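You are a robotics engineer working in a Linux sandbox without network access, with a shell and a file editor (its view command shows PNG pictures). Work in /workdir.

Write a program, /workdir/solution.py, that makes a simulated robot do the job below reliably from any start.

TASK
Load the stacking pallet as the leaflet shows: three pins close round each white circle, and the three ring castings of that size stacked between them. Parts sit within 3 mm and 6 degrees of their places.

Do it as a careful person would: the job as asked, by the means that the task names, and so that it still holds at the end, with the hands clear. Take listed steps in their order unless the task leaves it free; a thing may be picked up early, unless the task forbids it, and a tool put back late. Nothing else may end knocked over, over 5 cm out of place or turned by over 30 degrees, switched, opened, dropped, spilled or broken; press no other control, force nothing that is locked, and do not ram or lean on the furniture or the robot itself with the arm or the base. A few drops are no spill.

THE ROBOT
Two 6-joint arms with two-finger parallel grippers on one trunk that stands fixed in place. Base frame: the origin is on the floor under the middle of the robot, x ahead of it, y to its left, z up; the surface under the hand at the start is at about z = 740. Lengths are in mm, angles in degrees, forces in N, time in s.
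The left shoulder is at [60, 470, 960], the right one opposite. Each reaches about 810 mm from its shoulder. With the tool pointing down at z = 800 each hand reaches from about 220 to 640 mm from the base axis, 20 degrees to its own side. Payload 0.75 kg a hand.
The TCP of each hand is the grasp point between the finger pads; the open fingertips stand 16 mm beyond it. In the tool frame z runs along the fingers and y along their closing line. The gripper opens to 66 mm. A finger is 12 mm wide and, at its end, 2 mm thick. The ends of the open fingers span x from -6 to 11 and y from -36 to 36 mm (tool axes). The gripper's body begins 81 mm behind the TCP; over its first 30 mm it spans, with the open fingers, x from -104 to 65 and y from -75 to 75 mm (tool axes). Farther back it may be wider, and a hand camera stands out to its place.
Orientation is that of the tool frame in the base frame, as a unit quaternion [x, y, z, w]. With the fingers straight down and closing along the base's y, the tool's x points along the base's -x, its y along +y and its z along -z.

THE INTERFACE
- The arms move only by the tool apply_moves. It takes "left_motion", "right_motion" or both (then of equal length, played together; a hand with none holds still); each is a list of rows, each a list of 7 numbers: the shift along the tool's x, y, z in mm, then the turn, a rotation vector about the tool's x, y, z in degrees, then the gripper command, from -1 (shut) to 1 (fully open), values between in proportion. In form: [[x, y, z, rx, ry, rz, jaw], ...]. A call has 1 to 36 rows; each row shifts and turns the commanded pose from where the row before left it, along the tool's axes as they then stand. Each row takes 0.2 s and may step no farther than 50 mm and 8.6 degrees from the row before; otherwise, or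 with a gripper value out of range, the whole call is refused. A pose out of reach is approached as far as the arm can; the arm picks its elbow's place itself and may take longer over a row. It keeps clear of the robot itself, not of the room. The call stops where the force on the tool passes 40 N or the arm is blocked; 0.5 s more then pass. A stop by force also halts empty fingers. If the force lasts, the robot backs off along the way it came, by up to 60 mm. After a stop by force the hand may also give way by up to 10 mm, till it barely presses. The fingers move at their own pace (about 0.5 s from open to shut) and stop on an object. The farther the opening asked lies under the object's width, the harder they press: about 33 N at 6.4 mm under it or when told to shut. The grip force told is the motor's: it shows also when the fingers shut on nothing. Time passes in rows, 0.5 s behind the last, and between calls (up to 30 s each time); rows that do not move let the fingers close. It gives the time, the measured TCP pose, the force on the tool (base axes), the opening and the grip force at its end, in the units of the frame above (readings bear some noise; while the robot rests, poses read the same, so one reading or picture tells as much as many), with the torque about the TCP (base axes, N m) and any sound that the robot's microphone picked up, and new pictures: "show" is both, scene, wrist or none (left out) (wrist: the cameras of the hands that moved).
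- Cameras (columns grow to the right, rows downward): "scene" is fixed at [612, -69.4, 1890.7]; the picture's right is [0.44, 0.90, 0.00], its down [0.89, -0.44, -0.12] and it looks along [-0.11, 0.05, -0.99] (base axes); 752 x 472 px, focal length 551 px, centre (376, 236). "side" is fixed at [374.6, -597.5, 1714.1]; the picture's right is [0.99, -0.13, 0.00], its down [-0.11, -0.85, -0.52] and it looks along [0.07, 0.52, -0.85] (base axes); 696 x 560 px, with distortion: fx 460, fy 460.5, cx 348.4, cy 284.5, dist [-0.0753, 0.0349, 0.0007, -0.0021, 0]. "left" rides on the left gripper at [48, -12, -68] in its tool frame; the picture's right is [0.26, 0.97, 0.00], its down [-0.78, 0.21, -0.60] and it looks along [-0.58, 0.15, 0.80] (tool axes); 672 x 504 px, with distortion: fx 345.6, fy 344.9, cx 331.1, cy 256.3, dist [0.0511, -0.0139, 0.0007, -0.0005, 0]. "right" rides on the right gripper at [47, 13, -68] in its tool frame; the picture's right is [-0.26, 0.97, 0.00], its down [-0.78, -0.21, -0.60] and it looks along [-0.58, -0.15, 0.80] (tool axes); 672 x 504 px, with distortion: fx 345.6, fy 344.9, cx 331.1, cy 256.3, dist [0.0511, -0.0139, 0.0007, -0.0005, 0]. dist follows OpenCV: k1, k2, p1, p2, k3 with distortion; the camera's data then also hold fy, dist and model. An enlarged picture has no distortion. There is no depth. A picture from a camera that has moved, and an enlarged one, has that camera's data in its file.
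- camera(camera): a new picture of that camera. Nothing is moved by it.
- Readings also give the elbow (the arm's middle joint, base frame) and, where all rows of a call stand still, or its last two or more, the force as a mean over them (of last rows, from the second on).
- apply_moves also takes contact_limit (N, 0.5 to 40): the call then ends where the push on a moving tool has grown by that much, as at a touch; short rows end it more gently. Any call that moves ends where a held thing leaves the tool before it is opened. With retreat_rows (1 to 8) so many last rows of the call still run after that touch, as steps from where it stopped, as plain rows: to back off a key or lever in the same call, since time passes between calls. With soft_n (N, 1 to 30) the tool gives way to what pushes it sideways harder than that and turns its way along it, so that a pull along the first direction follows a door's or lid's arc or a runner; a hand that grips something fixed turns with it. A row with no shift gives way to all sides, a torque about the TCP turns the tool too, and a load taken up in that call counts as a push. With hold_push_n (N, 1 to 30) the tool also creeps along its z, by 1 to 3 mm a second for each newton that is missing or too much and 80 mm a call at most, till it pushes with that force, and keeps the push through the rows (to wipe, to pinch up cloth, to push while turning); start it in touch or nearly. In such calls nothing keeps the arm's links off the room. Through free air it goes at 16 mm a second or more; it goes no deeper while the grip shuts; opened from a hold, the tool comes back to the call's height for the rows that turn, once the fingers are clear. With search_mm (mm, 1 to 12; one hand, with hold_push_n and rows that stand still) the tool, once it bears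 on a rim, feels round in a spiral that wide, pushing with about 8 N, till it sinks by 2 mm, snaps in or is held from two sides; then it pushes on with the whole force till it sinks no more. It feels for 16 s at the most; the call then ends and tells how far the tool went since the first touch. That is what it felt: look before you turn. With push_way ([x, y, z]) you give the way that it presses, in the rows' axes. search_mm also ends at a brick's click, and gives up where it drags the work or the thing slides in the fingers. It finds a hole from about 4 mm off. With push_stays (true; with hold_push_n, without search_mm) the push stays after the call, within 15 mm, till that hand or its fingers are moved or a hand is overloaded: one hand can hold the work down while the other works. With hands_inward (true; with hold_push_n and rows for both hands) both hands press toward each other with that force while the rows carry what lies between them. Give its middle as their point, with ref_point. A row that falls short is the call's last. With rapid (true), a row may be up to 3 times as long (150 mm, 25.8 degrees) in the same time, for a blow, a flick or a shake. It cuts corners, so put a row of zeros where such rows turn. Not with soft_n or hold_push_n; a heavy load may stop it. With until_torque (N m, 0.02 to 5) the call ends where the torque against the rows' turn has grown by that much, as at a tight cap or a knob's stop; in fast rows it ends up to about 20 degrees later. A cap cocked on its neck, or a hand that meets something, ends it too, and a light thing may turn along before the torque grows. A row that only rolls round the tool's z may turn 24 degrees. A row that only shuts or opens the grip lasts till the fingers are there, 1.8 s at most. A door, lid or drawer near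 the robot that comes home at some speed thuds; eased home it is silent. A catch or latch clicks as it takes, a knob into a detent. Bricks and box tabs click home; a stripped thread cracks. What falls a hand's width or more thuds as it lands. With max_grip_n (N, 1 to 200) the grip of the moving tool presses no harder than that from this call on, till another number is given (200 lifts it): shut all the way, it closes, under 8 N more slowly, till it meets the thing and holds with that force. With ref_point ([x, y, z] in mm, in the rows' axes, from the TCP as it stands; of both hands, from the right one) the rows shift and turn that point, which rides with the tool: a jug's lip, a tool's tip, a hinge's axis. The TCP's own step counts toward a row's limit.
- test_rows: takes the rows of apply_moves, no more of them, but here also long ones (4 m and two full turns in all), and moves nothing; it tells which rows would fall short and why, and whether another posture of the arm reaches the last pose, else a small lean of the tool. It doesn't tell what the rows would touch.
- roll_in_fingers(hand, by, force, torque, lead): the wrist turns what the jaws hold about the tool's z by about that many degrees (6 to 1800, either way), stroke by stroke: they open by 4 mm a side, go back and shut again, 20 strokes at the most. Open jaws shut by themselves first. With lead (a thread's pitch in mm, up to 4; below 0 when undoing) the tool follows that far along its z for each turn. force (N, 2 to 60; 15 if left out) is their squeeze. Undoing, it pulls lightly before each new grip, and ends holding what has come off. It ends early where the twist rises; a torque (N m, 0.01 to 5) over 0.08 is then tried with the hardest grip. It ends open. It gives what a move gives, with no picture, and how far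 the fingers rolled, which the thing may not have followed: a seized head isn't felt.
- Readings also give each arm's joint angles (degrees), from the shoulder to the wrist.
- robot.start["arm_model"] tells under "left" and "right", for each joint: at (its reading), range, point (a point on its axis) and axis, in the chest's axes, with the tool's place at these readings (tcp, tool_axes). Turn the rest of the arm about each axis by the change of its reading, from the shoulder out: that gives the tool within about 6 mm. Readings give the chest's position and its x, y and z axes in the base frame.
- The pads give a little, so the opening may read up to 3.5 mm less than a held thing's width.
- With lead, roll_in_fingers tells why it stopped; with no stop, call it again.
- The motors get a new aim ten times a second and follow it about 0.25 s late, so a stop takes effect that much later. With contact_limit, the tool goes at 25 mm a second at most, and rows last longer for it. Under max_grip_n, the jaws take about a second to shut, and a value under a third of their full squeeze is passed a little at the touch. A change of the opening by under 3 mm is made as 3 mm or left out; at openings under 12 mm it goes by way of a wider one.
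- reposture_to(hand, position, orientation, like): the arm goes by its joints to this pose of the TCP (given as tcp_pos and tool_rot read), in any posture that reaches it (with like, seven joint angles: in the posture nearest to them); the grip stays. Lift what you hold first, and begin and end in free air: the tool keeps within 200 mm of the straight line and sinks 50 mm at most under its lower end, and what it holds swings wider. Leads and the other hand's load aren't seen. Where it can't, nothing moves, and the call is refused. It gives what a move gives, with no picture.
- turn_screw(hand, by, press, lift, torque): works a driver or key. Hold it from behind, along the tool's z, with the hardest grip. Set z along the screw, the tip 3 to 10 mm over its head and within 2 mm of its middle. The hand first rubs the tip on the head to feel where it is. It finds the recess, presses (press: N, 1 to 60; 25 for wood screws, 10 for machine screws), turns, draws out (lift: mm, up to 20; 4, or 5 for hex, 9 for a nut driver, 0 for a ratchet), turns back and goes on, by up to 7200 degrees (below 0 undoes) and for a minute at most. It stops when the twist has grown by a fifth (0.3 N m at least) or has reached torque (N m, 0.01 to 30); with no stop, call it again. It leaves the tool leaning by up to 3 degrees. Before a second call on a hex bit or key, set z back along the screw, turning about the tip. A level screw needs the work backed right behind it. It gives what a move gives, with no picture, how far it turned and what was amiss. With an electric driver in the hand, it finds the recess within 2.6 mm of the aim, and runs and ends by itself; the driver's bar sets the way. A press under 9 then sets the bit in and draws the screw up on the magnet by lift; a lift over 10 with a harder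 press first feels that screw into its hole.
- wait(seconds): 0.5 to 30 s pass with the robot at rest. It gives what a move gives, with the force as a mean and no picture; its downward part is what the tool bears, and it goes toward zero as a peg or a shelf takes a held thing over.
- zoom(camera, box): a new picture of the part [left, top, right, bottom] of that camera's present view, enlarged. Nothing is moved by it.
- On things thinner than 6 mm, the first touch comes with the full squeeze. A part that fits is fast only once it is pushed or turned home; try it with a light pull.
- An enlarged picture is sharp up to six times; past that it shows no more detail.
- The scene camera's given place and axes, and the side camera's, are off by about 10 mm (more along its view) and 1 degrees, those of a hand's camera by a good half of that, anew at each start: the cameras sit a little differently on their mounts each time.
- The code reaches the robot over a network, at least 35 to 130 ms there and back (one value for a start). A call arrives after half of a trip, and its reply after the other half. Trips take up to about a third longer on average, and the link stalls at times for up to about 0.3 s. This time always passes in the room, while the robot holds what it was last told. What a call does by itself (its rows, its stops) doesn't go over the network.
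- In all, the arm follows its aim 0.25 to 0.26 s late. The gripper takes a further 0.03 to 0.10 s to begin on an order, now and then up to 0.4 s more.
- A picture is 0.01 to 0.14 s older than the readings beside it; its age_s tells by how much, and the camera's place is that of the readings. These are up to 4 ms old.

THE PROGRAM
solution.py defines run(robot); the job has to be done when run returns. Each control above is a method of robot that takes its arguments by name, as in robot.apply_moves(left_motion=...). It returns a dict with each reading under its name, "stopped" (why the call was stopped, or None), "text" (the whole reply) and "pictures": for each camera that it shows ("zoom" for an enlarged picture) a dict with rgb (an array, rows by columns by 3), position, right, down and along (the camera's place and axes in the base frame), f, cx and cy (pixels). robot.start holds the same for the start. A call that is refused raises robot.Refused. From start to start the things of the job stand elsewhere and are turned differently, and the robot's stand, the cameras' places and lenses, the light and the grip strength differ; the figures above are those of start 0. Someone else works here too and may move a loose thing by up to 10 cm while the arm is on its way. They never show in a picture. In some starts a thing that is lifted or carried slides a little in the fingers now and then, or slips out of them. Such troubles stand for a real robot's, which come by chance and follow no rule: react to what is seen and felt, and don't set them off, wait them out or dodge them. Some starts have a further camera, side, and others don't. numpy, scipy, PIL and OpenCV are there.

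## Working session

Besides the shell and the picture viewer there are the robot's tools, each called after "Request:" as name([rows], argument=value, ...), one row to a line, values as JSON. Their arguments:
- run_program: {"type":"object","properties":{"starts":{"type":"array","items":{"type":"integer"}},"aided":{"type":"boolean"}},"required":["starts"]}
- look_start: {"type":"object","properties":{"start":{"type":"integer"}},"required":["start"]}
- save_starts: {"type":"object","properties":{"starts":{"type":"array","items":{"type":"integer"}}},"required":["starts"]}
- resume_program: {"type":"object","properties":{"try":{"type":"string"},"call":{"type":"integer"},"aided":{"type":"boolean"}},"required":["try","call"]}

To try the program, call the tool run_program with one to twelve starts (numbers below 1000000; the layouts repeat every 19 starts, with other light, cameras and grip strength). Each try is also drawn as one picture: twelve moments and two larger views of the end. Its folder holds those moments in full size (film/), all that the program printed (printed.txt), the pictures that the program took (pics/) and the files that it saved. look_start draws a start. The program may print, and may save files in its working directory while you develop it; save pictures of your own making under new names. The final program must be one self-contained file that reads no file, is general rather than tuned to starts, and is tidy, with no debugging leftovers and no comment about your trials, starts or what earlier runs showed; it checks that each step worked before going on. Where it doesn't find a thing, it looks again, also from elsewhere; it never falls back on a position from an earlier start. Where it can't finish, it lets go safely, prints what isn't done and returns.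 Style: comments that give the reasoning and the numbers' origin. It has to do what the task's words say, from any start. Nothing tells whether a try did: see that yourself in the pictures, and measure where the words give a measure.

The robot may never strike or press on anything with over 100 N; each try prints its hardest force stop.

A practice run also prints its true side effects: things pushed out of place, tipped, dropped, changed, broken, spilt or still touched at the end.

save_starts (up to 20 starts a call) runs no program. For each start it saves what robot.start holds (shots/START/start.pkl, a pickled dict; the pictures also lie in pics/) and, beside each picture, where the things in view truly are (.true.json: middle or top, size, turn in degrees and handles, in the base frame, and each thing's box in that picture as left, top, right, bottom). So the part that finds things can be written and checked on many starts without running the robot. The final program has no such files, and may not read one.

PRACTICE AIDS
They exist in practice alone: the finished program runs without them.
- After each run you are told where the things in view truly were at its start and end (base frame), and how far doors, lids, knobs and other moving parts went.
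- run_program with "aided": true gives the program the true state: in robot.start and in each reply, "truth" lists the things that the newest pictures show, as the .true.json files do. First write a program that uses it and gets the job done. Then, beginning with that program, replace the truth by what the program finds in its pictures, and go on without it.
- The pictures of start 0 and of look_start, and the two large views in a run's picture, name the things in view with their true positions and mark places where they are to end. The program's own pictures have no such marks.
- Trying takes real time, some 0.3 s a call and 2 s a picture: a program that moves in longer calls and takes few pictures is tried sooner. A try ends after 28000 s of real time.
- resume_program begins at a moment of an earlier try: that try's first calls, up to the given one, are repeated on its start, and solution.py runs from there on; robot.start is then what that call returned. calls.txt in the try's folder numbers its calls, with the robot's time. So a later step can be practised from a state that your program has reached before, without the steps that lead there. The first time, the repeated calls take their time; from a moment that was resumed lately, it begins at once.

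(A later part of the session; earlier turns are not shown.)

```bash
cd /workdir && sed -n 400,555p vis.py; cat t2.py; cat exp_drop.py; cat t3.py; cat dev.py
```

```text
    best = (0,)
    for yaw in np.radians(np.arange(-180, 180, 1.5)):
        cells = np.round(apply(flat_pose(0, 0, 0, yaw), HOLES)[:, :2] / step).astype(int) + n
        score = sum(dark[i:i + len(xs), j:j + len(ys)] for i, j in cells)
        # Of placings that score alike, take the one amid them.
        i, j = np.unravel_index(cv2.GaussianBlur(score, (0, 0), 1.0).argmax(), score.shape)
        best = max(best, (score[i - 1:i + 2, j - 1:j + 2].sum() / 9, xs[i], ys[j], yaw))
    return flat_pose(best[1], best[2], z, best[3]) if best[0] > 0.55 * len(HOLES) else None


def dark_spots(pic):
    """Middles and lengths (pixels) of the dark ellipses in a picture."""
    half = cv2.resize(pic.light, None, fx=0.5, fy=0.5, interpolation=cv2.INTER_AREA)
    filled = cv2.morphologyEx(half, cv2.MORPH_CLOSE, cv2.getStructuringElement(cv2.MORPH_ELLIPSE, (31, 31)))
    depth = cv2.resize(filled, tuple(pic.size)) - pic.light
    spots = []
    for level in (0.35, 0.6):
        for contour in cv2.findContours((depth > level).astype(np.uint8), cv2.RETR_LIST, cv2.CHAIN_APPROX_NONE)[0]:
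            if len(contour) >= 10:
                centre, axes, _ = cv2.fitEllipse(contour)
                round_enough = cv2.contourArea(contour) > 0.85 * np.pi / 4 * axes[0] * axes[1] and axes[0] > 0.2 * axes[1]
                if round_enough and all(norm(np.subtract(centre, s[:2])) > s[2] / 2 for s in spots):
                    spots.append([*centre, axes[1]])
    return np.array(spots).reshape(-1, 3)


def match_holes(pic, prior, doubt, holes):
    """Try each dark spot as each hole near it; return the pose that explains most spots, or None."""
    spots = dark_spots(pic)
    if len(spots) < 3:
        return None
    best, best_score = None, 2.0
    expected = apply(prior, holes)
    rays = pic.rays(spots[:, :2])
    both_ways = np.tile(np.eye(2), (len(holes), 1))
    for hole, point in zip(holes, expected):
        if not pic.visible(pic.project(point), -40):
            continue
        way = point / norm(point)
        gate = (5 + 2.5 * np.sqrt(np.trace(carried(shift(-hole), doubt)[3:, 3:]))) / norm(point)
        for ray in rays[rays @ way > np.cos(gate)]:
            T = pose(turn_onto(way, ray), 0) @ prior
            for reach in (9.0, 6.0, 3.0):
                points = apply(T, holes)
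                per_mm = pic.f[0] / np.maximum(points[:, 2], 1)
                gap = norm(pic.project(points)[:, None] - spots[:, :2]) / per_mm[:, None]
                gap[np.abs(np.log(spots[:, 2] / (2 * HOLE_R * per_mm[:, None]))) > 0.6] = np.inf
                near = gap.min(1) < reach
                if near.sum() < 3:
                    break
                matches = (np.repeat(holes, 2, 0), np.repeat(spots[gap.argmin(1), :2], 2, 0), both_ways, np.repeat(near / 2, 2))
                T, r, _ = solve_pose(pic, T, matches, prior, doubt, 3 * reach, rounds=2)
            else:
                d = difference(prior, T)
                score = np.sum(near / (1 + (norm(r.reshape(-1, 2)) / per_mm) ** 2)) - 0.05 * d @ np.linalg.solve(doubt, d)
                if score > best_score:
                    best, best_score = T, score
    return best


def white_line(pic):
    def response(read, per_mm):
        half = LINE_WIDTH / 2 * per_mm + 1.0
        middle = (read(pic.light, 0.0) + read(pic.light, half / 2) + read(pic.light, -half / 2)) / 3
        a, b = read(pic.light, half + 1), read(pic.light, -half - 1)
        return middle - (a + b) / 2 - 0.5 * np.maximum(np.abs(a - b) - 0.06, 0) * 2
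    return response


def fit_pallet(pic, T, prior, doubt, holes, reaches=(6, 3, 2)):
    """Refine the pallet's pose (to camera) on its white circles, the rims of these holes and its edges."""
    circles = join([circle_outline(c, r - LINE_WIDTH / 2, 72) for c, r in zip(CIRCLES, RING_R)])
    rims = join([circle_outline(h, HOLE_R, 20) for h in holes])
    # The far half of a chamfer faces the camera and may be as light as the top: there the dark begins 1 mm lower and farther in.
    sight = rims[0] - inv(T)[:3, 3]
    facing = np.sum(sight * rims[1], 1) / norm(sight)
    rims[0] = rims[0] - np.outer(facing > 0, Z) - rims[1] * (facing > 0)[:, None]
    weight = np.where(facing < -0.15, 0.5, 0.1)

    def search(T, reach):
        return join([search_across(pic, T, circles, reach, white_line(pic), 0.03),
                     search_across(pic, T, rims, reach, rise(pic.light), 0.12, weight),
                     search_across(pic, T, slab_outline(PALLET_BOX, PALLET_H, inv(T)[:3, 3]), reach, rise(pic.green), 0.06, 0.15)])

    return fit_outline(pic, T, search, prior, doubt, reaches)


# ----------------------------------------------------------------------------
# Loose things on the green mat
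# ----------------------------------------------------------------------------

def mat_map(pic, pixels, seen):
    """+1 where the plan view shows something other than the mat, -1 on the mat, 0 where unseen."""
    green = pic.sample(pic.green, pixels)
    # The mat is the greenest thing about, by 0.25 to 0.45; its level changes with the light, so take it from nearby.
    smooth = cv2.blur(np.where(seen, green, -1).astype(np.float32), (5, 5))
    mat = cv2.blur(cv2.dilate(smooth, np.ones((71, 71), np.uint8)), (21, 21))
    return (np.clip((mat - 0.19 - green) / 0.07, -1, 1) * seen).astype(np.float32)


def stamp_grid(half, step):
    line = np.arange(-int(half / step), int(half / step) + 1) * step
    return np.stack(np.meshgrid(line, line, indexing="ij"), -1)


def find_leaflet(pic, camera):
    """The middle of the foot of the leaflet's stand, with x away from the robot; None if it isn't seen."""
    step = 4.0
    xs, ys = np.arange(560, 1000, step), np.arange(-500, 500, step)
    pixels, seen = pic.plan_view(inv(camera) @ shift(Z * TABLE_Z), xs, ys)
    pale = pic.sample(pic.rgb.min(2), pixels) * seen
    white = cv2.morphologyEx((pale > 0.75 * np.percentile(pale, 99)).astype(np.uint8), cv2.MORPH_CLOSE, np.ones((3, 3), np.uint8))
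    white = cv2.morphologyEx(white, cv2.MORPH_OPEN, np.ones((2, 2), np.uint8))
    for contour in sorted(cv2.findContours(white, cv2.RETR_EXTERNAL, cv2.CHAIN_APPROX_NONE)[0], key=cv2.contourArea)[-1:]:
        corners = cv2.approxPolyDP(cv2.convexHull(contour), 3, True)[:, 0, ::-1] * step + [xs[0], ys[0]]
        sides = [(a, b) for a, b in zip(corners, np.roll(corners, 1, 0)) if abs(b[1] - a[1]) > 300]
        for a, b in sorted(sides, key=lambda side: side[0][0] + side[1][0])[:1]:
            return flat_pose(*(a + b) / 2, TABLE_Z, -np.arctan((b[0] - a[0]) / (b[1] - a[1])))
    return None


def find_block(pic, camera, centre, reach, pallet):
    """The block's rough pose within `reach` of centre, as a wooden square with mat round it; and how well it fits."""
    step, z = 2.0, TABLE_Z + BLOCK_H / 2
    xs, ys = (np.arange(c - reach - 90, c + reach + 90, step) for c in centre[:2])
    pixels, seen = pic.plan_view(inv(camera) @ shift(Z * z), xs, ys)
    grid = np.stack([*np.meshgrid(xs, ys, indexing="ij"), np.full(seen.shape, z)], -1)
    seen = seen & (box_gap(apply(inv(pallet), grid)[..., :2], PALLET_BOX) > 8)
    other = mat_map(pic, pixels, seen)
    # The robot and its plate aren't green either, but they are darker than the mat.
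    light = pic.sample(pic.light, pixels)
    if np.any(other < 0):
        other[(other > 0) & (light < np.median(light[other < 0]) - 0.25)] = 0
    yaws = np.radians(np.arange(-45, 45, 2.0))
    stamps = []
    for yaw in yaws:
        d = np.abs(stamp_grid(116, step) @ rot(Z * yaw)[:2, :2]).max(-1) - BLOCK_HALF
        stamps.append(np.where(d < 0, np.where(d > -20, 1.0, 0.3), -1.0 * (d < 18)))
    score, i, j, n = best_placing(other, stamps)
    return flat_pose(xs[i], ys[j], TABLE_Z + BLOCK_H, yaws[n]), score / np.abs(stamps[n]).sum()


def box_gap(xy, box):
    return norm(np.maximum(np.maximum(box[0] - xy, xy - box[1]), 0))


def fit_block(pic, T, prior, doubt, reaches):
    def search(T, reach):
        return search_across(pic, T, slab_outline(BLOCK_BOX, BLOCK_H, inv(T)[:3, 3]), reach, rise(pic.green), 0.06)

    return fit_outline(pic, T, search, prior, doubt, reaches)


OUTER, BORE, RIM = range(3)


from dev import *
import solution as S
from solution import *
import sys,io,contextlib
class Rb: pass
LAY=pickle.load(open('layouts.pkl','rb'))
for i in map(int,sys.argv[1:]):
    r=Rb(); r.start=pickle.load(open(f'shots/{i}/start.pkl','rb'))
    job=Job(r); b=job.bench; R,b.pallet,L=LAY[i]
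    for a in job.arms: a.leaflet=L
    T=truth(i); pins=[t for t in T if 'pin' in t['name']]; c=np.mean([t['centre'] for t in pins],0)
    b.block=flat_pose(c[0],c[1],762,np.radians(pins[0]['yaw']))
    b.things+=[(RINGS[s],Site('mat',tuple(p))) for s,p in R]
    print('start',i,end=': '); t0=time.time()
    for part,target in STEPS:
        try:
          while (part,target) not in b.things:
            with contextlib.redirect_stdout(io.StringIO()): m=job.next_move(part,target)
            b.things.remove((part,m.source))
            d=job.upright(m.arm,part,m.hold,m.target,False)[1]
            print('%s%.0f:%.1f%s'%(m.arm.name[0],np.degrees(np.arccos(-m.hold[2,2])),m.cost,'d%.0f'%d if d>1 else ''),end=' ' if m.target==target else '>')
            b.things.append((part,m.target))
        except Trouble as e: print('TROUBLE',e)
    print('%.0f s'%(time.time()-t0))


def run(robot):
    job = Job(robot); bench = job.bench
    rng = np.random.default_rng(int(robot.start["left_tcp_pos"][0] * 10))
    bench.locate_pallet()
    for arm in job.arms:
        bench.calibrate(arm, arm is job.arms[0]); arm.park()
    bench.survey()
    known = []
    todo = [t for p, t in STEPS if p is PIN]
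    for k in range(16):
        try:
            move = job.next_move(PIN, todo[0]); arm = move.arm
            if not job.pick(arm, PIN, move.hold, move.source): continue
            if rng.random() < 0.55:
                job.put(arm, move.target)
                if move.target == todo[0]: todo.pop(0)
                continue
            up = rng.uniform(0, 70); side = rng.uniform(0, 80) if up > 50 else 0
            way = bench.place_of(move.target) - arm.tool[:3, 3]; way[2] = 0
            arm.line(shift(Z * up + side * way / norm(way)) @ arm.tool, 15)
            at = apply(arm.tool @ inv(arm.hold), [0, 0, -35]); arm.part = None
            arm.grip(arm.opening + 6)
            arm.park()
            reply = robot.camera(camera="scene"); pic = Picture(reply["pictures"]["scene"]); cam = bench.fixed_camera("scene", pic)
            truth = [t for t in reply["truth"] if "pin" in t["name"]]
            odd = [t for t in truth if t["tilt"] > 3]
            print("DROP from", move.source.kind, at, "up %.0f side %.0f" % (up + 30, side), [(t["centre"], t["yaw"], t["tilt"]) for t in odd], len(truth))
            state = dict(P=bench.pallet, B=bench.block, truth=truth, at=at, things=[(p.name, bench.place_of(s)) for p, s in bench.things])
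            note("dropfar", None, pic, camera=cam, **state)
            for half in (150, 100):
                z = bench.zoom("scene", pic, cam, np.r_[at[:2], 760], half); note("dropzoom", None, z, camera=cam, **state)
            for t in odd:
                if any(norm(np.subtract(t["centre"], c)) < 3 for c in known): continue
                known.append(t["centre"]); c = np.array(t["centre"])
                arm = min(job.arms, key=lambda a: norm(a.shoulder - c))
                heading = np.arctan2(*(c - arm.shoulder)[1::-1]); arm.jaw = 33
                for h in (150, 90):
                    arm.travel(pose(tool_axes(heading, 0.15), np.r_[c[:2], 750 + h]))
                    p = arm.look(); note("drophand", arm, p, target=t, **state)
                arm.park()
        except Trouble as e:
            print("TROUBLE", e)
            if "no pin" in str(e): break
            try: job.recover()
            except Trouble: break
import sys; from dev import *
L=runlog(sys.argv[1]); tag=sys.argv[2]; idx=[int(x) for x in sys.argv[3].split(',')]
S=[l for l in L if l['tag']==tag]
ims=[]
for i in idx:
    l=S[i]; p=getpic(l); ims.append(showfit(p,s=1) if l.get('last') is not None else canvas(p,1))
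cv2.imwrite('v/a.png',tile(ims,int(sys.argv[4]) if len(sys.argv)>4 else 3))
print(len(S))
import json,cv2,numpy as np,pickle,glob,time
from scipy.spatial.transform import Rotation
np.set_printoptions(precision=2,suppress=True,linewidth=200)
def load(path):
    p=json.load(open(path[:-4]+'.json'))
    for k in ('position','right','down','along','dist'):
        if k in p: p[k]=np.array(p[k],float)
    p['rgb']=cv2.imread(path)[:,:,::-1].copy()
    return p
def canvas(pic,s=2,gamma=0.8):
    return cv2.resize((255*(pic.rgb[:,:,::-1]/255.)**gamma).astype(np.uint8),None,fx=s,fy=s,interpolation=cv2.INTER_CUBIC)
def draw(pic,uv,col=(0,0,255),im=None,s=2):
    if im is None: im=canvas(pic,s)
    for u in np.atleast_2d(uv):
        if np.all(np.abs(u)<5000): cv2.circle(im,tuple(np.round(((u+.5)*s-.5)*8).astype(int)),8,col,-1,cv2.LINE_AA,3)
    return im
def showfit(pic,s=2,im=None):
    T,m,r=pic.last
    if im is None:
        im=canvas(pic,s)
        cv2.drawContours(im,cv2.findContours(cv2.resize(pic.free,None,fx=s,fy=s,interpolation=cv2.INTER_NEAREST),cv2.RETR_LIST,cv2.CHAIN_APPROX_SIMPLE)[0],-1,(255,128,0),1)
    uv=pic.project(m[0]@T[:3,:3].T+T[:3,3]); good=(m[3]>0)&(np.abs(r)<1.2)
    draw(pic,uv[~good],(0,0,255),im,s); draw(pic,uv[good],(0,255,255),im,s); draw(pic,m[1][(m[3]>0)&~good],(255,0,255),im,s)
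    return im
def tile(ims,cols):
    h=max(i.shape[0] for i in ims); w=max(i.shape[1] for i in ims)
    ims=[np.pad(i,((0,h-i.shape[0]),(0,w-i.shape[1]),(0,0))) for i in ims]
    while len(ims)%cols: ims.append(ims[0]*0)
    return np.vstack([np.hstack(ims[i:i+cols]) for i in range(0,len(ims),cols)])
def truth(i):
    T={}
    for f in glob.glob(f'/workdir/shots/{i}/pics/*.true.json'):
        for t in json.load(open(f))['things']: T[(t['name'],tuple(t['centre']))]=t
    return list(T.values())
def runlog(d):
    import os
    L=pickle.load(open(d+'/log.pkl','rb'))
    if os.path.exists(d+'/keys.pkl'): K=pickle.load(open(d+'/keys.pkl','rb'))
    else:
        K={int(cv2.imread(f)[::7,::7].astype(np.int64).sum()):f for f in glob.glob(d+'/pics/*.png')}; pickle.dump(K,open(d+'/keys.pkl','wb'))
    for l in L:
        if 'key' in l: l['file']=K.get(l['key'])
    return L
def getpic(l,hide=True):
    import vis
    p=vis.Picture(load(l['file']))
    if l.get('last') is not None: p.last=l['last']
    if hide and 'eye' in l: vis.hide_fingers(p,l['eye'],l['opening'])
    return p
```

```bash
cd /workdir && cat t14.py t15.py t16.py; ls runs; cat runs/018_start17/printed.txt | grep -v "^  " | head -80
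```

```text
from dev import *; from vis import *; import sys,vis,io,contextlib
ims=[]
for s in (1,3,4,7,8,9):
    L=[l for l in runlog(f'runs/019_start{s}') if l['tag']=='dropzoom'][0::2]
    for l in L:
        p=getpic(l); cam=l['camera']
        def floor(q):
            return 764 if box_gap(apply(inv(l['P']),q)[:2],PALLET_BOX)==0 else 762 if box_gap(apply(inv(l['B']),q)[:2],BLOCK_BOX)==0 else 740
        t0=time.time(); o=io.StringIO()
        with contextlib.redirect_stdout(o): pins=find_lying_pins(p,cam,l['at'],190,floor)
        tr=[t for t in l['truth'] if t['tilt']>30 and p.visible(p.project(apply(inv(cam),t['centre'])),20)]
        print(s,'%.1fs'%(time.time()-t0),'true',[(t['centre'],t['tilt']) for t in tr])
        print('    found',[(apply(T,-Z*35.5).round().tolist(),round(np.degrees(np.arccos(T[2,2])))) for T in pins], [x.split(']')[1] for x in o.getvalue().split('\n') if x])
from dev import *; from vis import *; import sys
ims=[]
for s,k in ((1,0),(1,6),(3,3),(4,4),(7,3),(3,0)):
    l=[l for l in runlog(f'runs/019_start{s}') if l['tag']=='dropzoom'][0::2][k]
    p=getpic(l); cam=l['camera']
    t=[t for t in l['truth'] if t['tilt']>30 and t['centre'][2]>700 and p.visible(p.project(apply(inv(cam),t['centre'])),20)][0]
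    c=np.array(t['centre']); xs,ys=(np.arange(v-55,v+55,0.5) for v in c[:2])
    px,seen=p.plan_view(inv(cam)@shift(Z*c[2]),xs,ys)
    rgb=p.sample(p.rgb,px)[:,:,::-1].astype(np.uint8)
    row=[rgb]
    for im,w in ((p.light,1),(p.green,3),(p.blue,3)):
        v=p.sample(im,px); row.append(np.dstack([np.clip(128+(v-np.median(v))*200*w,0,255).astype(np.uint8)]*3))
    im=np.hstack(row)
    for q,h in bar_candidates(p,cam,np.arange(c[0]-55,c[0]+55),np.arange(c[1]-55,c[1]+55),c[2]):
        a,b=[((q[:2]+u*np.array([np.cos(h),np.sin(h)])-[xs[0],ys[0]])*2)[::-1].astype(int) for u in (-20,20)]
        cv2.line(im,tuple(a.tolist()),tuple(b.tolist()),(0,0,255),1)
    ims.append(im)
cv2.imwrite('v/a.png',tile(ims,2))
from dev import *; from vis import *; import sys,vis
rng=np.random.default_rng(1); ims=[]; res={0:[],1:[]}
piece=np.vstack([around(8,np.arange(16)*22.5)-Z*z for z in (0,55)])
for s in (1,3,4,7,8,9):
    L=runlog(f'runs/019_start{s}'); st=None; done=set()
    for l in L:
        if l['tag']=='dropfar': st=l; continue
        if st is None or l['tag'] not in('block','pallet') or l.get('part'): continue
        cam=l['tool']@inv(l['eye']); p0=getpic(l)
        known=np.array([p for n,p in st['things'] if n=='pin']).reshape(-1,3)
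        tr=[np.array(t['centre'])+Z*35.5 for t in st['truth'] if t['tilt']<5]
        if l['tag']=='block' and len(known):
            dd=[min([k-t for t in tr],key=norm) for k in known]; off=np.median(dd,0)*[1,1,0]
        else: off=np.zeros(3)
        for t in tr:
            if len(known) and norm(known-t-off).min()<9: continue
            uv=p0.project(apply(inv(cam),np.array([t,t-Z*50])))
            if not p0.visible(uv).all() or (tuple(t),l['key']) in done or sum(d[0]==tuple(t) for d in done)>1: continue
            done.add((tuple(t),l['key']))
            p=p0.copy()
            for u in tr:
                if u is not t: p.hide(apply(inv(cam)@shift(u+off),piece))
            near=np.r_[t[:2]+rng.uniform(-25,25,2),826]
            out=''
            for k,e in enumerate((any_edge,grey_edge)):
                t0=time.time(); f=search_pin(p,inv(cam)@shift(near),[1,1,0.1],[20,20,9],False,e); T=cam@f.pose
                out+=' | %2d %.2f %s'%(f.hits,f.share,T[:3,3]-t-off); res[k].append(norm(T[:3,3]-t-off)<9)
                if k==0: ims.append(cv2.resize(showfit(p,1),None,fx=.5,fy=.5,interpolation=cv2.INTER_AREA))
            # nothing there
            q=p.copy(); q.hide(apply(inv(cam)@shift(t+off),piece),12)
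            fs=[search_pin(q,inv(cam)@shift(near),[1,1,0.1],[20,20,9],False,e) for e in (any_edge,grey_edge)]
            print(s,l['tag'],t,out,'  none',[(f.hits,round(f.share,2)) for f in fs],'%.1f'%(time.time()-t0))
print({k:(np.mean(v),len(v)) for k,v in res.items()})
cv2.imwrite('v/a.png',tile(ims[:20],5))
002_start14
003_start2
004_start2
005_start2
006_start2
006_start6
007_start0
008_start0
009_start0
009_start6
010_start6
011_start6
012_start6
013_start0
013_start1
014_start0
014_start1
015_start0
015_start1
016_start0
016_start1
017_start0
017_start1
018_start10
018_start17
018_start3
018_start5
019_start1
019_start3
019_start4
019_start7
019_start8
019_start9
020_start1
020_start9
first left 1.0 (382, np.float64(0.93))
first right 0.97 (415, np.float64(0.88))
plan pin Site(kind='pallet', at=0) direct 4.9 whole 2.9 right tilt 24 block 2 -> pallet 12
plan pin Site(kind='pallet', at=0) direct 0.2 whole 0.2 left tilt 27 pallet 12 -> pallet 0
RETRY
RETRY
RETRY
RETRY
TROUBLE the pin does not go into its place
plan pin Site(kind='pallet', at=0) direct 0.2 whole 0.2 left tilt 24 pallet 9 -> pallet 0
plan pin Site(kind='pallet', at=1) direct inf whole 2.9 right tilt 24 block 5 -> pallet 12
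CUT right stopped in row 6 (right hand): the held thing left the tool; the commanded pose is now the measured one [] 0.0 [ 385.4 -208.4  830.9]
TROUBLE the pin slipped out of the right hand
plan pin Site(kind='pallet', at=1) direct inf whole 3.0 right tilt 24 block 1 -> pallet 12
plan pin Site(kind='pallet', at=1) direct 0.2 whole 0.2 left tilt 27 pallet 12 -> pallet 1
CUT left stopped in row 5 (left hand): the held thing left the tool; the commanded pose is now the measured one [] 0.0 [465.6  -2.2 903.2]
TROUBLE the pin slipped out of the left hand
plan pin Site(kind='pallet', at=1) direct inf whole 2.8 right tilt 24 block 0 -> pallet 12
plan pin Site(kind='pallet', at=1) direct 0.2 whole 0.2 left tilt 27 pallet 12 -> pallet 1
plan pin Site(kind='pallet', at=2) direct 2.1 whole 2.1 right tilt 39 block 8 -> pallet 2
plan pin Site(kind='pallet', at=3) direct 1.9 whole 1.9 right tilt 36 block 6 -> pallet 3
plan pin Site(kind='pallet', at=4) direct 1.2 whole 1.2 right tilt 33 block 3 -> pallet 4
plan pin Site(kind='pallet', at=5) direct 0.2 whole 0.2 right tilt 24 block 7 -> pallet 5
plan pin Site(kind='pallet', at=6) direct 0.3 whole 0.3 right tilt 24 block 4 -> pallet 6
TROUBLE no pin is to be seen
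TROUBLE no pin is to be seen
TROUBLE no pin is to be seen
TROUBLE no pin is to be seen
TROUBLE no pin is to be seen
TROUBLE no pin is to be seen
TROUBLE no pin is to be seen
TROUBLE no pin is to be seen
TROUBLE no pin is to be seen
TROUBLE no pin is to be seen
NOT DONE no pin came to its place
END 7
```

```bash
cd /workdir && ls runs/018_start17 | head; ls runs/018_start17/film; sed -n 1,110p runs/018_start17/printed.txt; sed -n 372,400p vis.py
```

```text
calls.txt
film
film.png
keys.pkl
log.pkl
pics
printed.txt
solution.py
00_0s.png
01_34s.png
02_87s.png
03_127s.png
04_181s.png
05_279s.png
06_377s.png
07_592s.png
08_669s.png
09_674s.png
10_680s.png
11_683s.png
first left 1.0 (382, np.float64(0.93))
first right 0.97 (415, np.float64(0.88))
  camera scene 798 0.96
  survey 0.84 [(0, 553.0, 447.0), (0, 416.0, -408.0), (1, 523.0, -401.0), (1, 547.0, 332.0), (1, 436.0, 375.0), (2, 680.0, 234.0), (2, 773.0, 379.0), (2, 679.0, -209.0), (0, 420.0, 212.0)]
plan pin Site(kind='pallet', at=0) direct 4.9 whole 2.9 right tilt 24 block 2 -> pallet 12
  block 42 0.93 [0.5] [-2.8  1.7]
  block 34 0.94 [0.] [-0.1  0. ]
  pin 56 0.89 [-0.4  0. ] [ 1.  -0.5 -1.3]
  grip at [ 0.   0.8 -0.6]
  lifted 12.9 12.9 32.9
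  held 51 0.77 [-0.8 -1.3] [ 0.3  0.3 -0.1]
  held 56 0.85 [0.1 0.1] [ 0.3 -0.1 -0.2]
  pallet True 425 0.9 [-0.1 -0.1 -0.3] [ 1.6  1.  -1.1]
  held 58 0.88 [0.2 0.3] [ 0.4 -0.1 -0.1]
  pallet True 309 0.88 [-0.1 -0.1  0.1] [-0.3  0.9 -0.2]
  feel [ 0.9 -0.7 -7.3]
  push [  0.9  -1.  -16.6]
  pallet True 368 0.9 [ 0. -0.  0.] [-0.2 -0.1  0.2]
  pin 53 0.84 [-0.  -0.1] [ 0.6  0.3 -1.6]
plan pin Site(kind='pallet', at=0) direct 0.2 whole 0.2 left tilt 27 pallet 12 -> pallet 0
  pallet True 446 0.93 [-0.1 -0.3  0.1] [-2.9  1.9  0.9]
  pallet True 318 0.92 [-0.1  0.  -0. ] [0.1 0.2 0.1]
  pin 60 0.95 [-0.2 -0.1] [ 0.3 -0.  -1. ]
  grip at [ 0.6  0.7 -0.5]
  lifted 12.9 12.9 33.1
  held 28 0.51 [-1.5 -4.8] [-1.4  0.2 -0.1]
  held 27 0.49 [  0.2 -10.6] [-3.9 -0.4 -0.1]
  pallet True 297 0.9 [0.1 0.3 0. ] [ 1.7  0.3 -0.4]
  held 33 0.6 [-1.2 -5. ] [-1.8  0.  -0.1]
  pallet False 79 0.82 [-0.2 -0.2 -0.2] [ 1.1  1.  -0.4]
  feel [5.9 0.5 2.9]
  feel [ 0.5  0.4 -1.2]
  feel [-1.6  0.7 -3.5]
  push [ 4.4 -0.7 -3.5]
RETRY
  held 22 0.4 [-0.6  8.9] [3.5 0.2 0.1]
  pallet False 98 0.88 [ 0.  -0.1  0.1] [-0.1 -0.4 -0.1]
  held 26 0.46 [0.1 9.9] [ 3.5 -0.2 -0.2]
  pallet True 157 0.82 [-0.   0.2 -0. ] [ 0.3  0.3 -0.2]
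  feel [ 1.7  0.2 -2.5]
  feel [ 2.   0.3 -2.5]
  feel [ 1.5  0.2 -2.4]
  feel [-0.7  0.2 -2.7]
  feel [-0.7  0.2 -2.8]
  feel [-0.7  0.3 -2.8]
  feel [ 0.   0.2 -2.5]
  feel [ 1.2  0.3 -2.4]
  feel [ 0.1  0.1 -2.5]
  feel [-0.4 -0.1 -2.8]
RETRY
  held 31 0.55 [ 0.6 -2.4] [-0.5 -0.5 -0.1]
  pallet True 109 0.87 [-0.  -0.1 -0. ] [-0.1 -0.3  0.3]
  held 32 0.57 [ 0.4 -2.5] [-0.5 -0.3 -0. ]
  pallet False 76 0.8 [-0.  -0.1 -0.1] [ 0.2  0.1 -0.1]
  feel [ 9.6 -1.8 11.9]
  feel [-0.8 -0.4 10.9]
  feel [-1.2 -0.7  8.1]
  feel [ 0.5 -0.9  7.7]
  feel [ 0.5 -0.5  7.6]
  feel [-2.  -0.1  7.2]
  feel [ 1.  -0.5  6.1]
  feel [-2.2 -0.3  5.6]
  feel [-0.9 -0.6  5.1]
  feel [ 0.8 -0.6  5.1]
RETRY
  held 31 0.6 [ -0.1 -15. ] [-5.  -0.   0.3]
  pallet True 121 0.89 [-0.1 -0.   0.1] [-0.2 -0.3 -0.1]
  held 32 0.62 [  0.1 -14.9] [-5.  -0.1  0.3]
  pallet True 130 0.86 [-0. -0.  0.] [-0.2 -0.2 -0.1]
  feel [3.9 0.3 6.3]
  feel [1.9 0.3 6.2]
  feel [-0.5  0.4  5.7]
  feel [-0.3 -0.3  5.3]
  feel [-0.1 -0.4  5.4]
  feel [ 0.3 -0.4  5.3]
  feel [ 0.1 -0.4  5.1]
  feel [-1.2 -0.1  4.9]
  feel [-0.9 -0.3  4.6]
  feel [ 0.5 -0.6  4.5]
RETRY
  held 24 0.49 [-0.1 -8.3] [-2.8 -0.1  0. ]
  pallet True 105 0.8 [-0.1  0.1 -0.1] [0.1 0.1 0.7]
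TROUBLE the pin does not go into its place
  held 31 0.63 [ -0.6 -10. ] [-3.1 -0.1 -0. ]
  pallet True 168 0.92 [ 0.3 -0.   0.1] [-1.  -1.1  0.2]
  held 30 0.62 [-0.   0.9] [ 0.8  0.1 -0.1]
  pallet True 124 0.91 [-0.1  0.2  0. ] [-0.   0.3  0.3]
  feel [-1.2 -0.5 -6.9]
  push [  2.2  -0.8 -12.3]
  pallet True 158 0.92 [ 0. -0.  0.] [-0.4 -0.1 -0.1]
  pin 58 0.92 [ 0.2 -0.1] [ 0.5 -0.4 -2.6]
  survey 0.85 [(0, 553.0, 447.0), (0, 416.0, -408.0), (1, 523.0, -400.0), (1, 547.0, 332.0), (1, 436.0, 375.0), (2, 680.0, 234.0), (2, 773.0, 379.0), (2, 679.0, -209.0), (0, 420.0, 212.0)]
plan pin Site(kind='pallet', at=0) direct 0.2 whole 0.2 left tilt 24 pallet 9 -> pallet 0
  pallet True 699 0.94 [-0.  -0.1  0. ] [ 1.3 -0.6 -0.8]
  pallet True 480 0.94 [-0. -0. -0.] [-0.1  0.2  0.4]
  pin 56 0.89 [-0.1 -0.1] [ 0.2 -0.2 -0.7]
  grip at [-1.4  0.4 -1.6]
  lifted 12.6 12.6 33.3
  held 49 0.91 [ 0.8 -0.9] [-0.2 -0.4 -0.2]
  held 52 0.96 [-0.1 -0.1] [-0.2 -0.1  0.1]
  pallet True 243 0.88 [0.1 0.1 0.1] [-0.7  0.6 -0.2]
  held 46 0.85 [-0.2  0.4] [0.2 0.1 0.2]
  pallet True 121 0.8 [-0.1 -0.  -0.1] [ 0.6 -0.2 -0.1]
  feel [ 0.5  0.5 -8.5]
  push [  1.8   0.5 -15.9]
  pallet True 120 0.89 [-0.  0.  0.] [0.1 0.1 0.1]
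  pin 59 0.94 [ 0.1 -0.4] [-0.2  0.  -0.1]
plan pin Site(kind='pallet', at=1) direct inf whole 2.9 right tilt 24 block 5 -> pallet 12
  block 58 1.0 [0.8] [-2.7  1. ]
  block 35 1.0 [0.] [0. 0.]
        pic.hide(apply(eye, finger_shape(opening, side)))
        pic.hide(apply(eye, [[x, side * (opening / 2 + y), z] for x in (-25, 28) for y in (3, 28) for z in (-42, -55)]))


# ----------------------------------------------------------------------------
# The pallet
# ----------------------------------------------------------------------------

def best_placing(image, stamps):
    """Slide each stamp (odd size) over the image: (score, row, column, stamp number) of the best fit."""
    best = (-np.inf,)
    for n, stamp in enumerate(stamps):
        score = cv2.filter2D(image, -1, stamp.astype(np.float32), borderType=cv2.BORDER_CONSTANT)
        i, j = np.unravel_index(score.argmax(), score.shape)
        best = max(best, (score[i, j], i, j, n))
    return best


def find_pallet(pic, camera):
    """The pallet's pose from a far view, by the pattern of its dark holes; None if it isn't seen."""
    step, z = 2.0, TABLE_Z + PALLET_H
    xs, ys = np.arange(230, 850, step), np.arange(-560, 560, step)
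    pixels, seen = pic.plan_view(inv(camera) @ shift(Z * z), xs, ys)
    light = pic.sample(pic.light, pixels)
    filled = cv2.morphologyEx(light, cv2.MORPH_CLOSE, cv2.getStructuringElement(cv2.MORPH_ELLIPSE, (9, 9)))
    dark = np.clip(cv2.GaussianBlur(filled - light, (0, 0), 1.5), 0, 0.45) / 0.45 * seen
    n = 95  # cells: room for the hole farthest from the middle
    dark = np.pad(dark, n).astype(np.float32)
    best = (0,)
```

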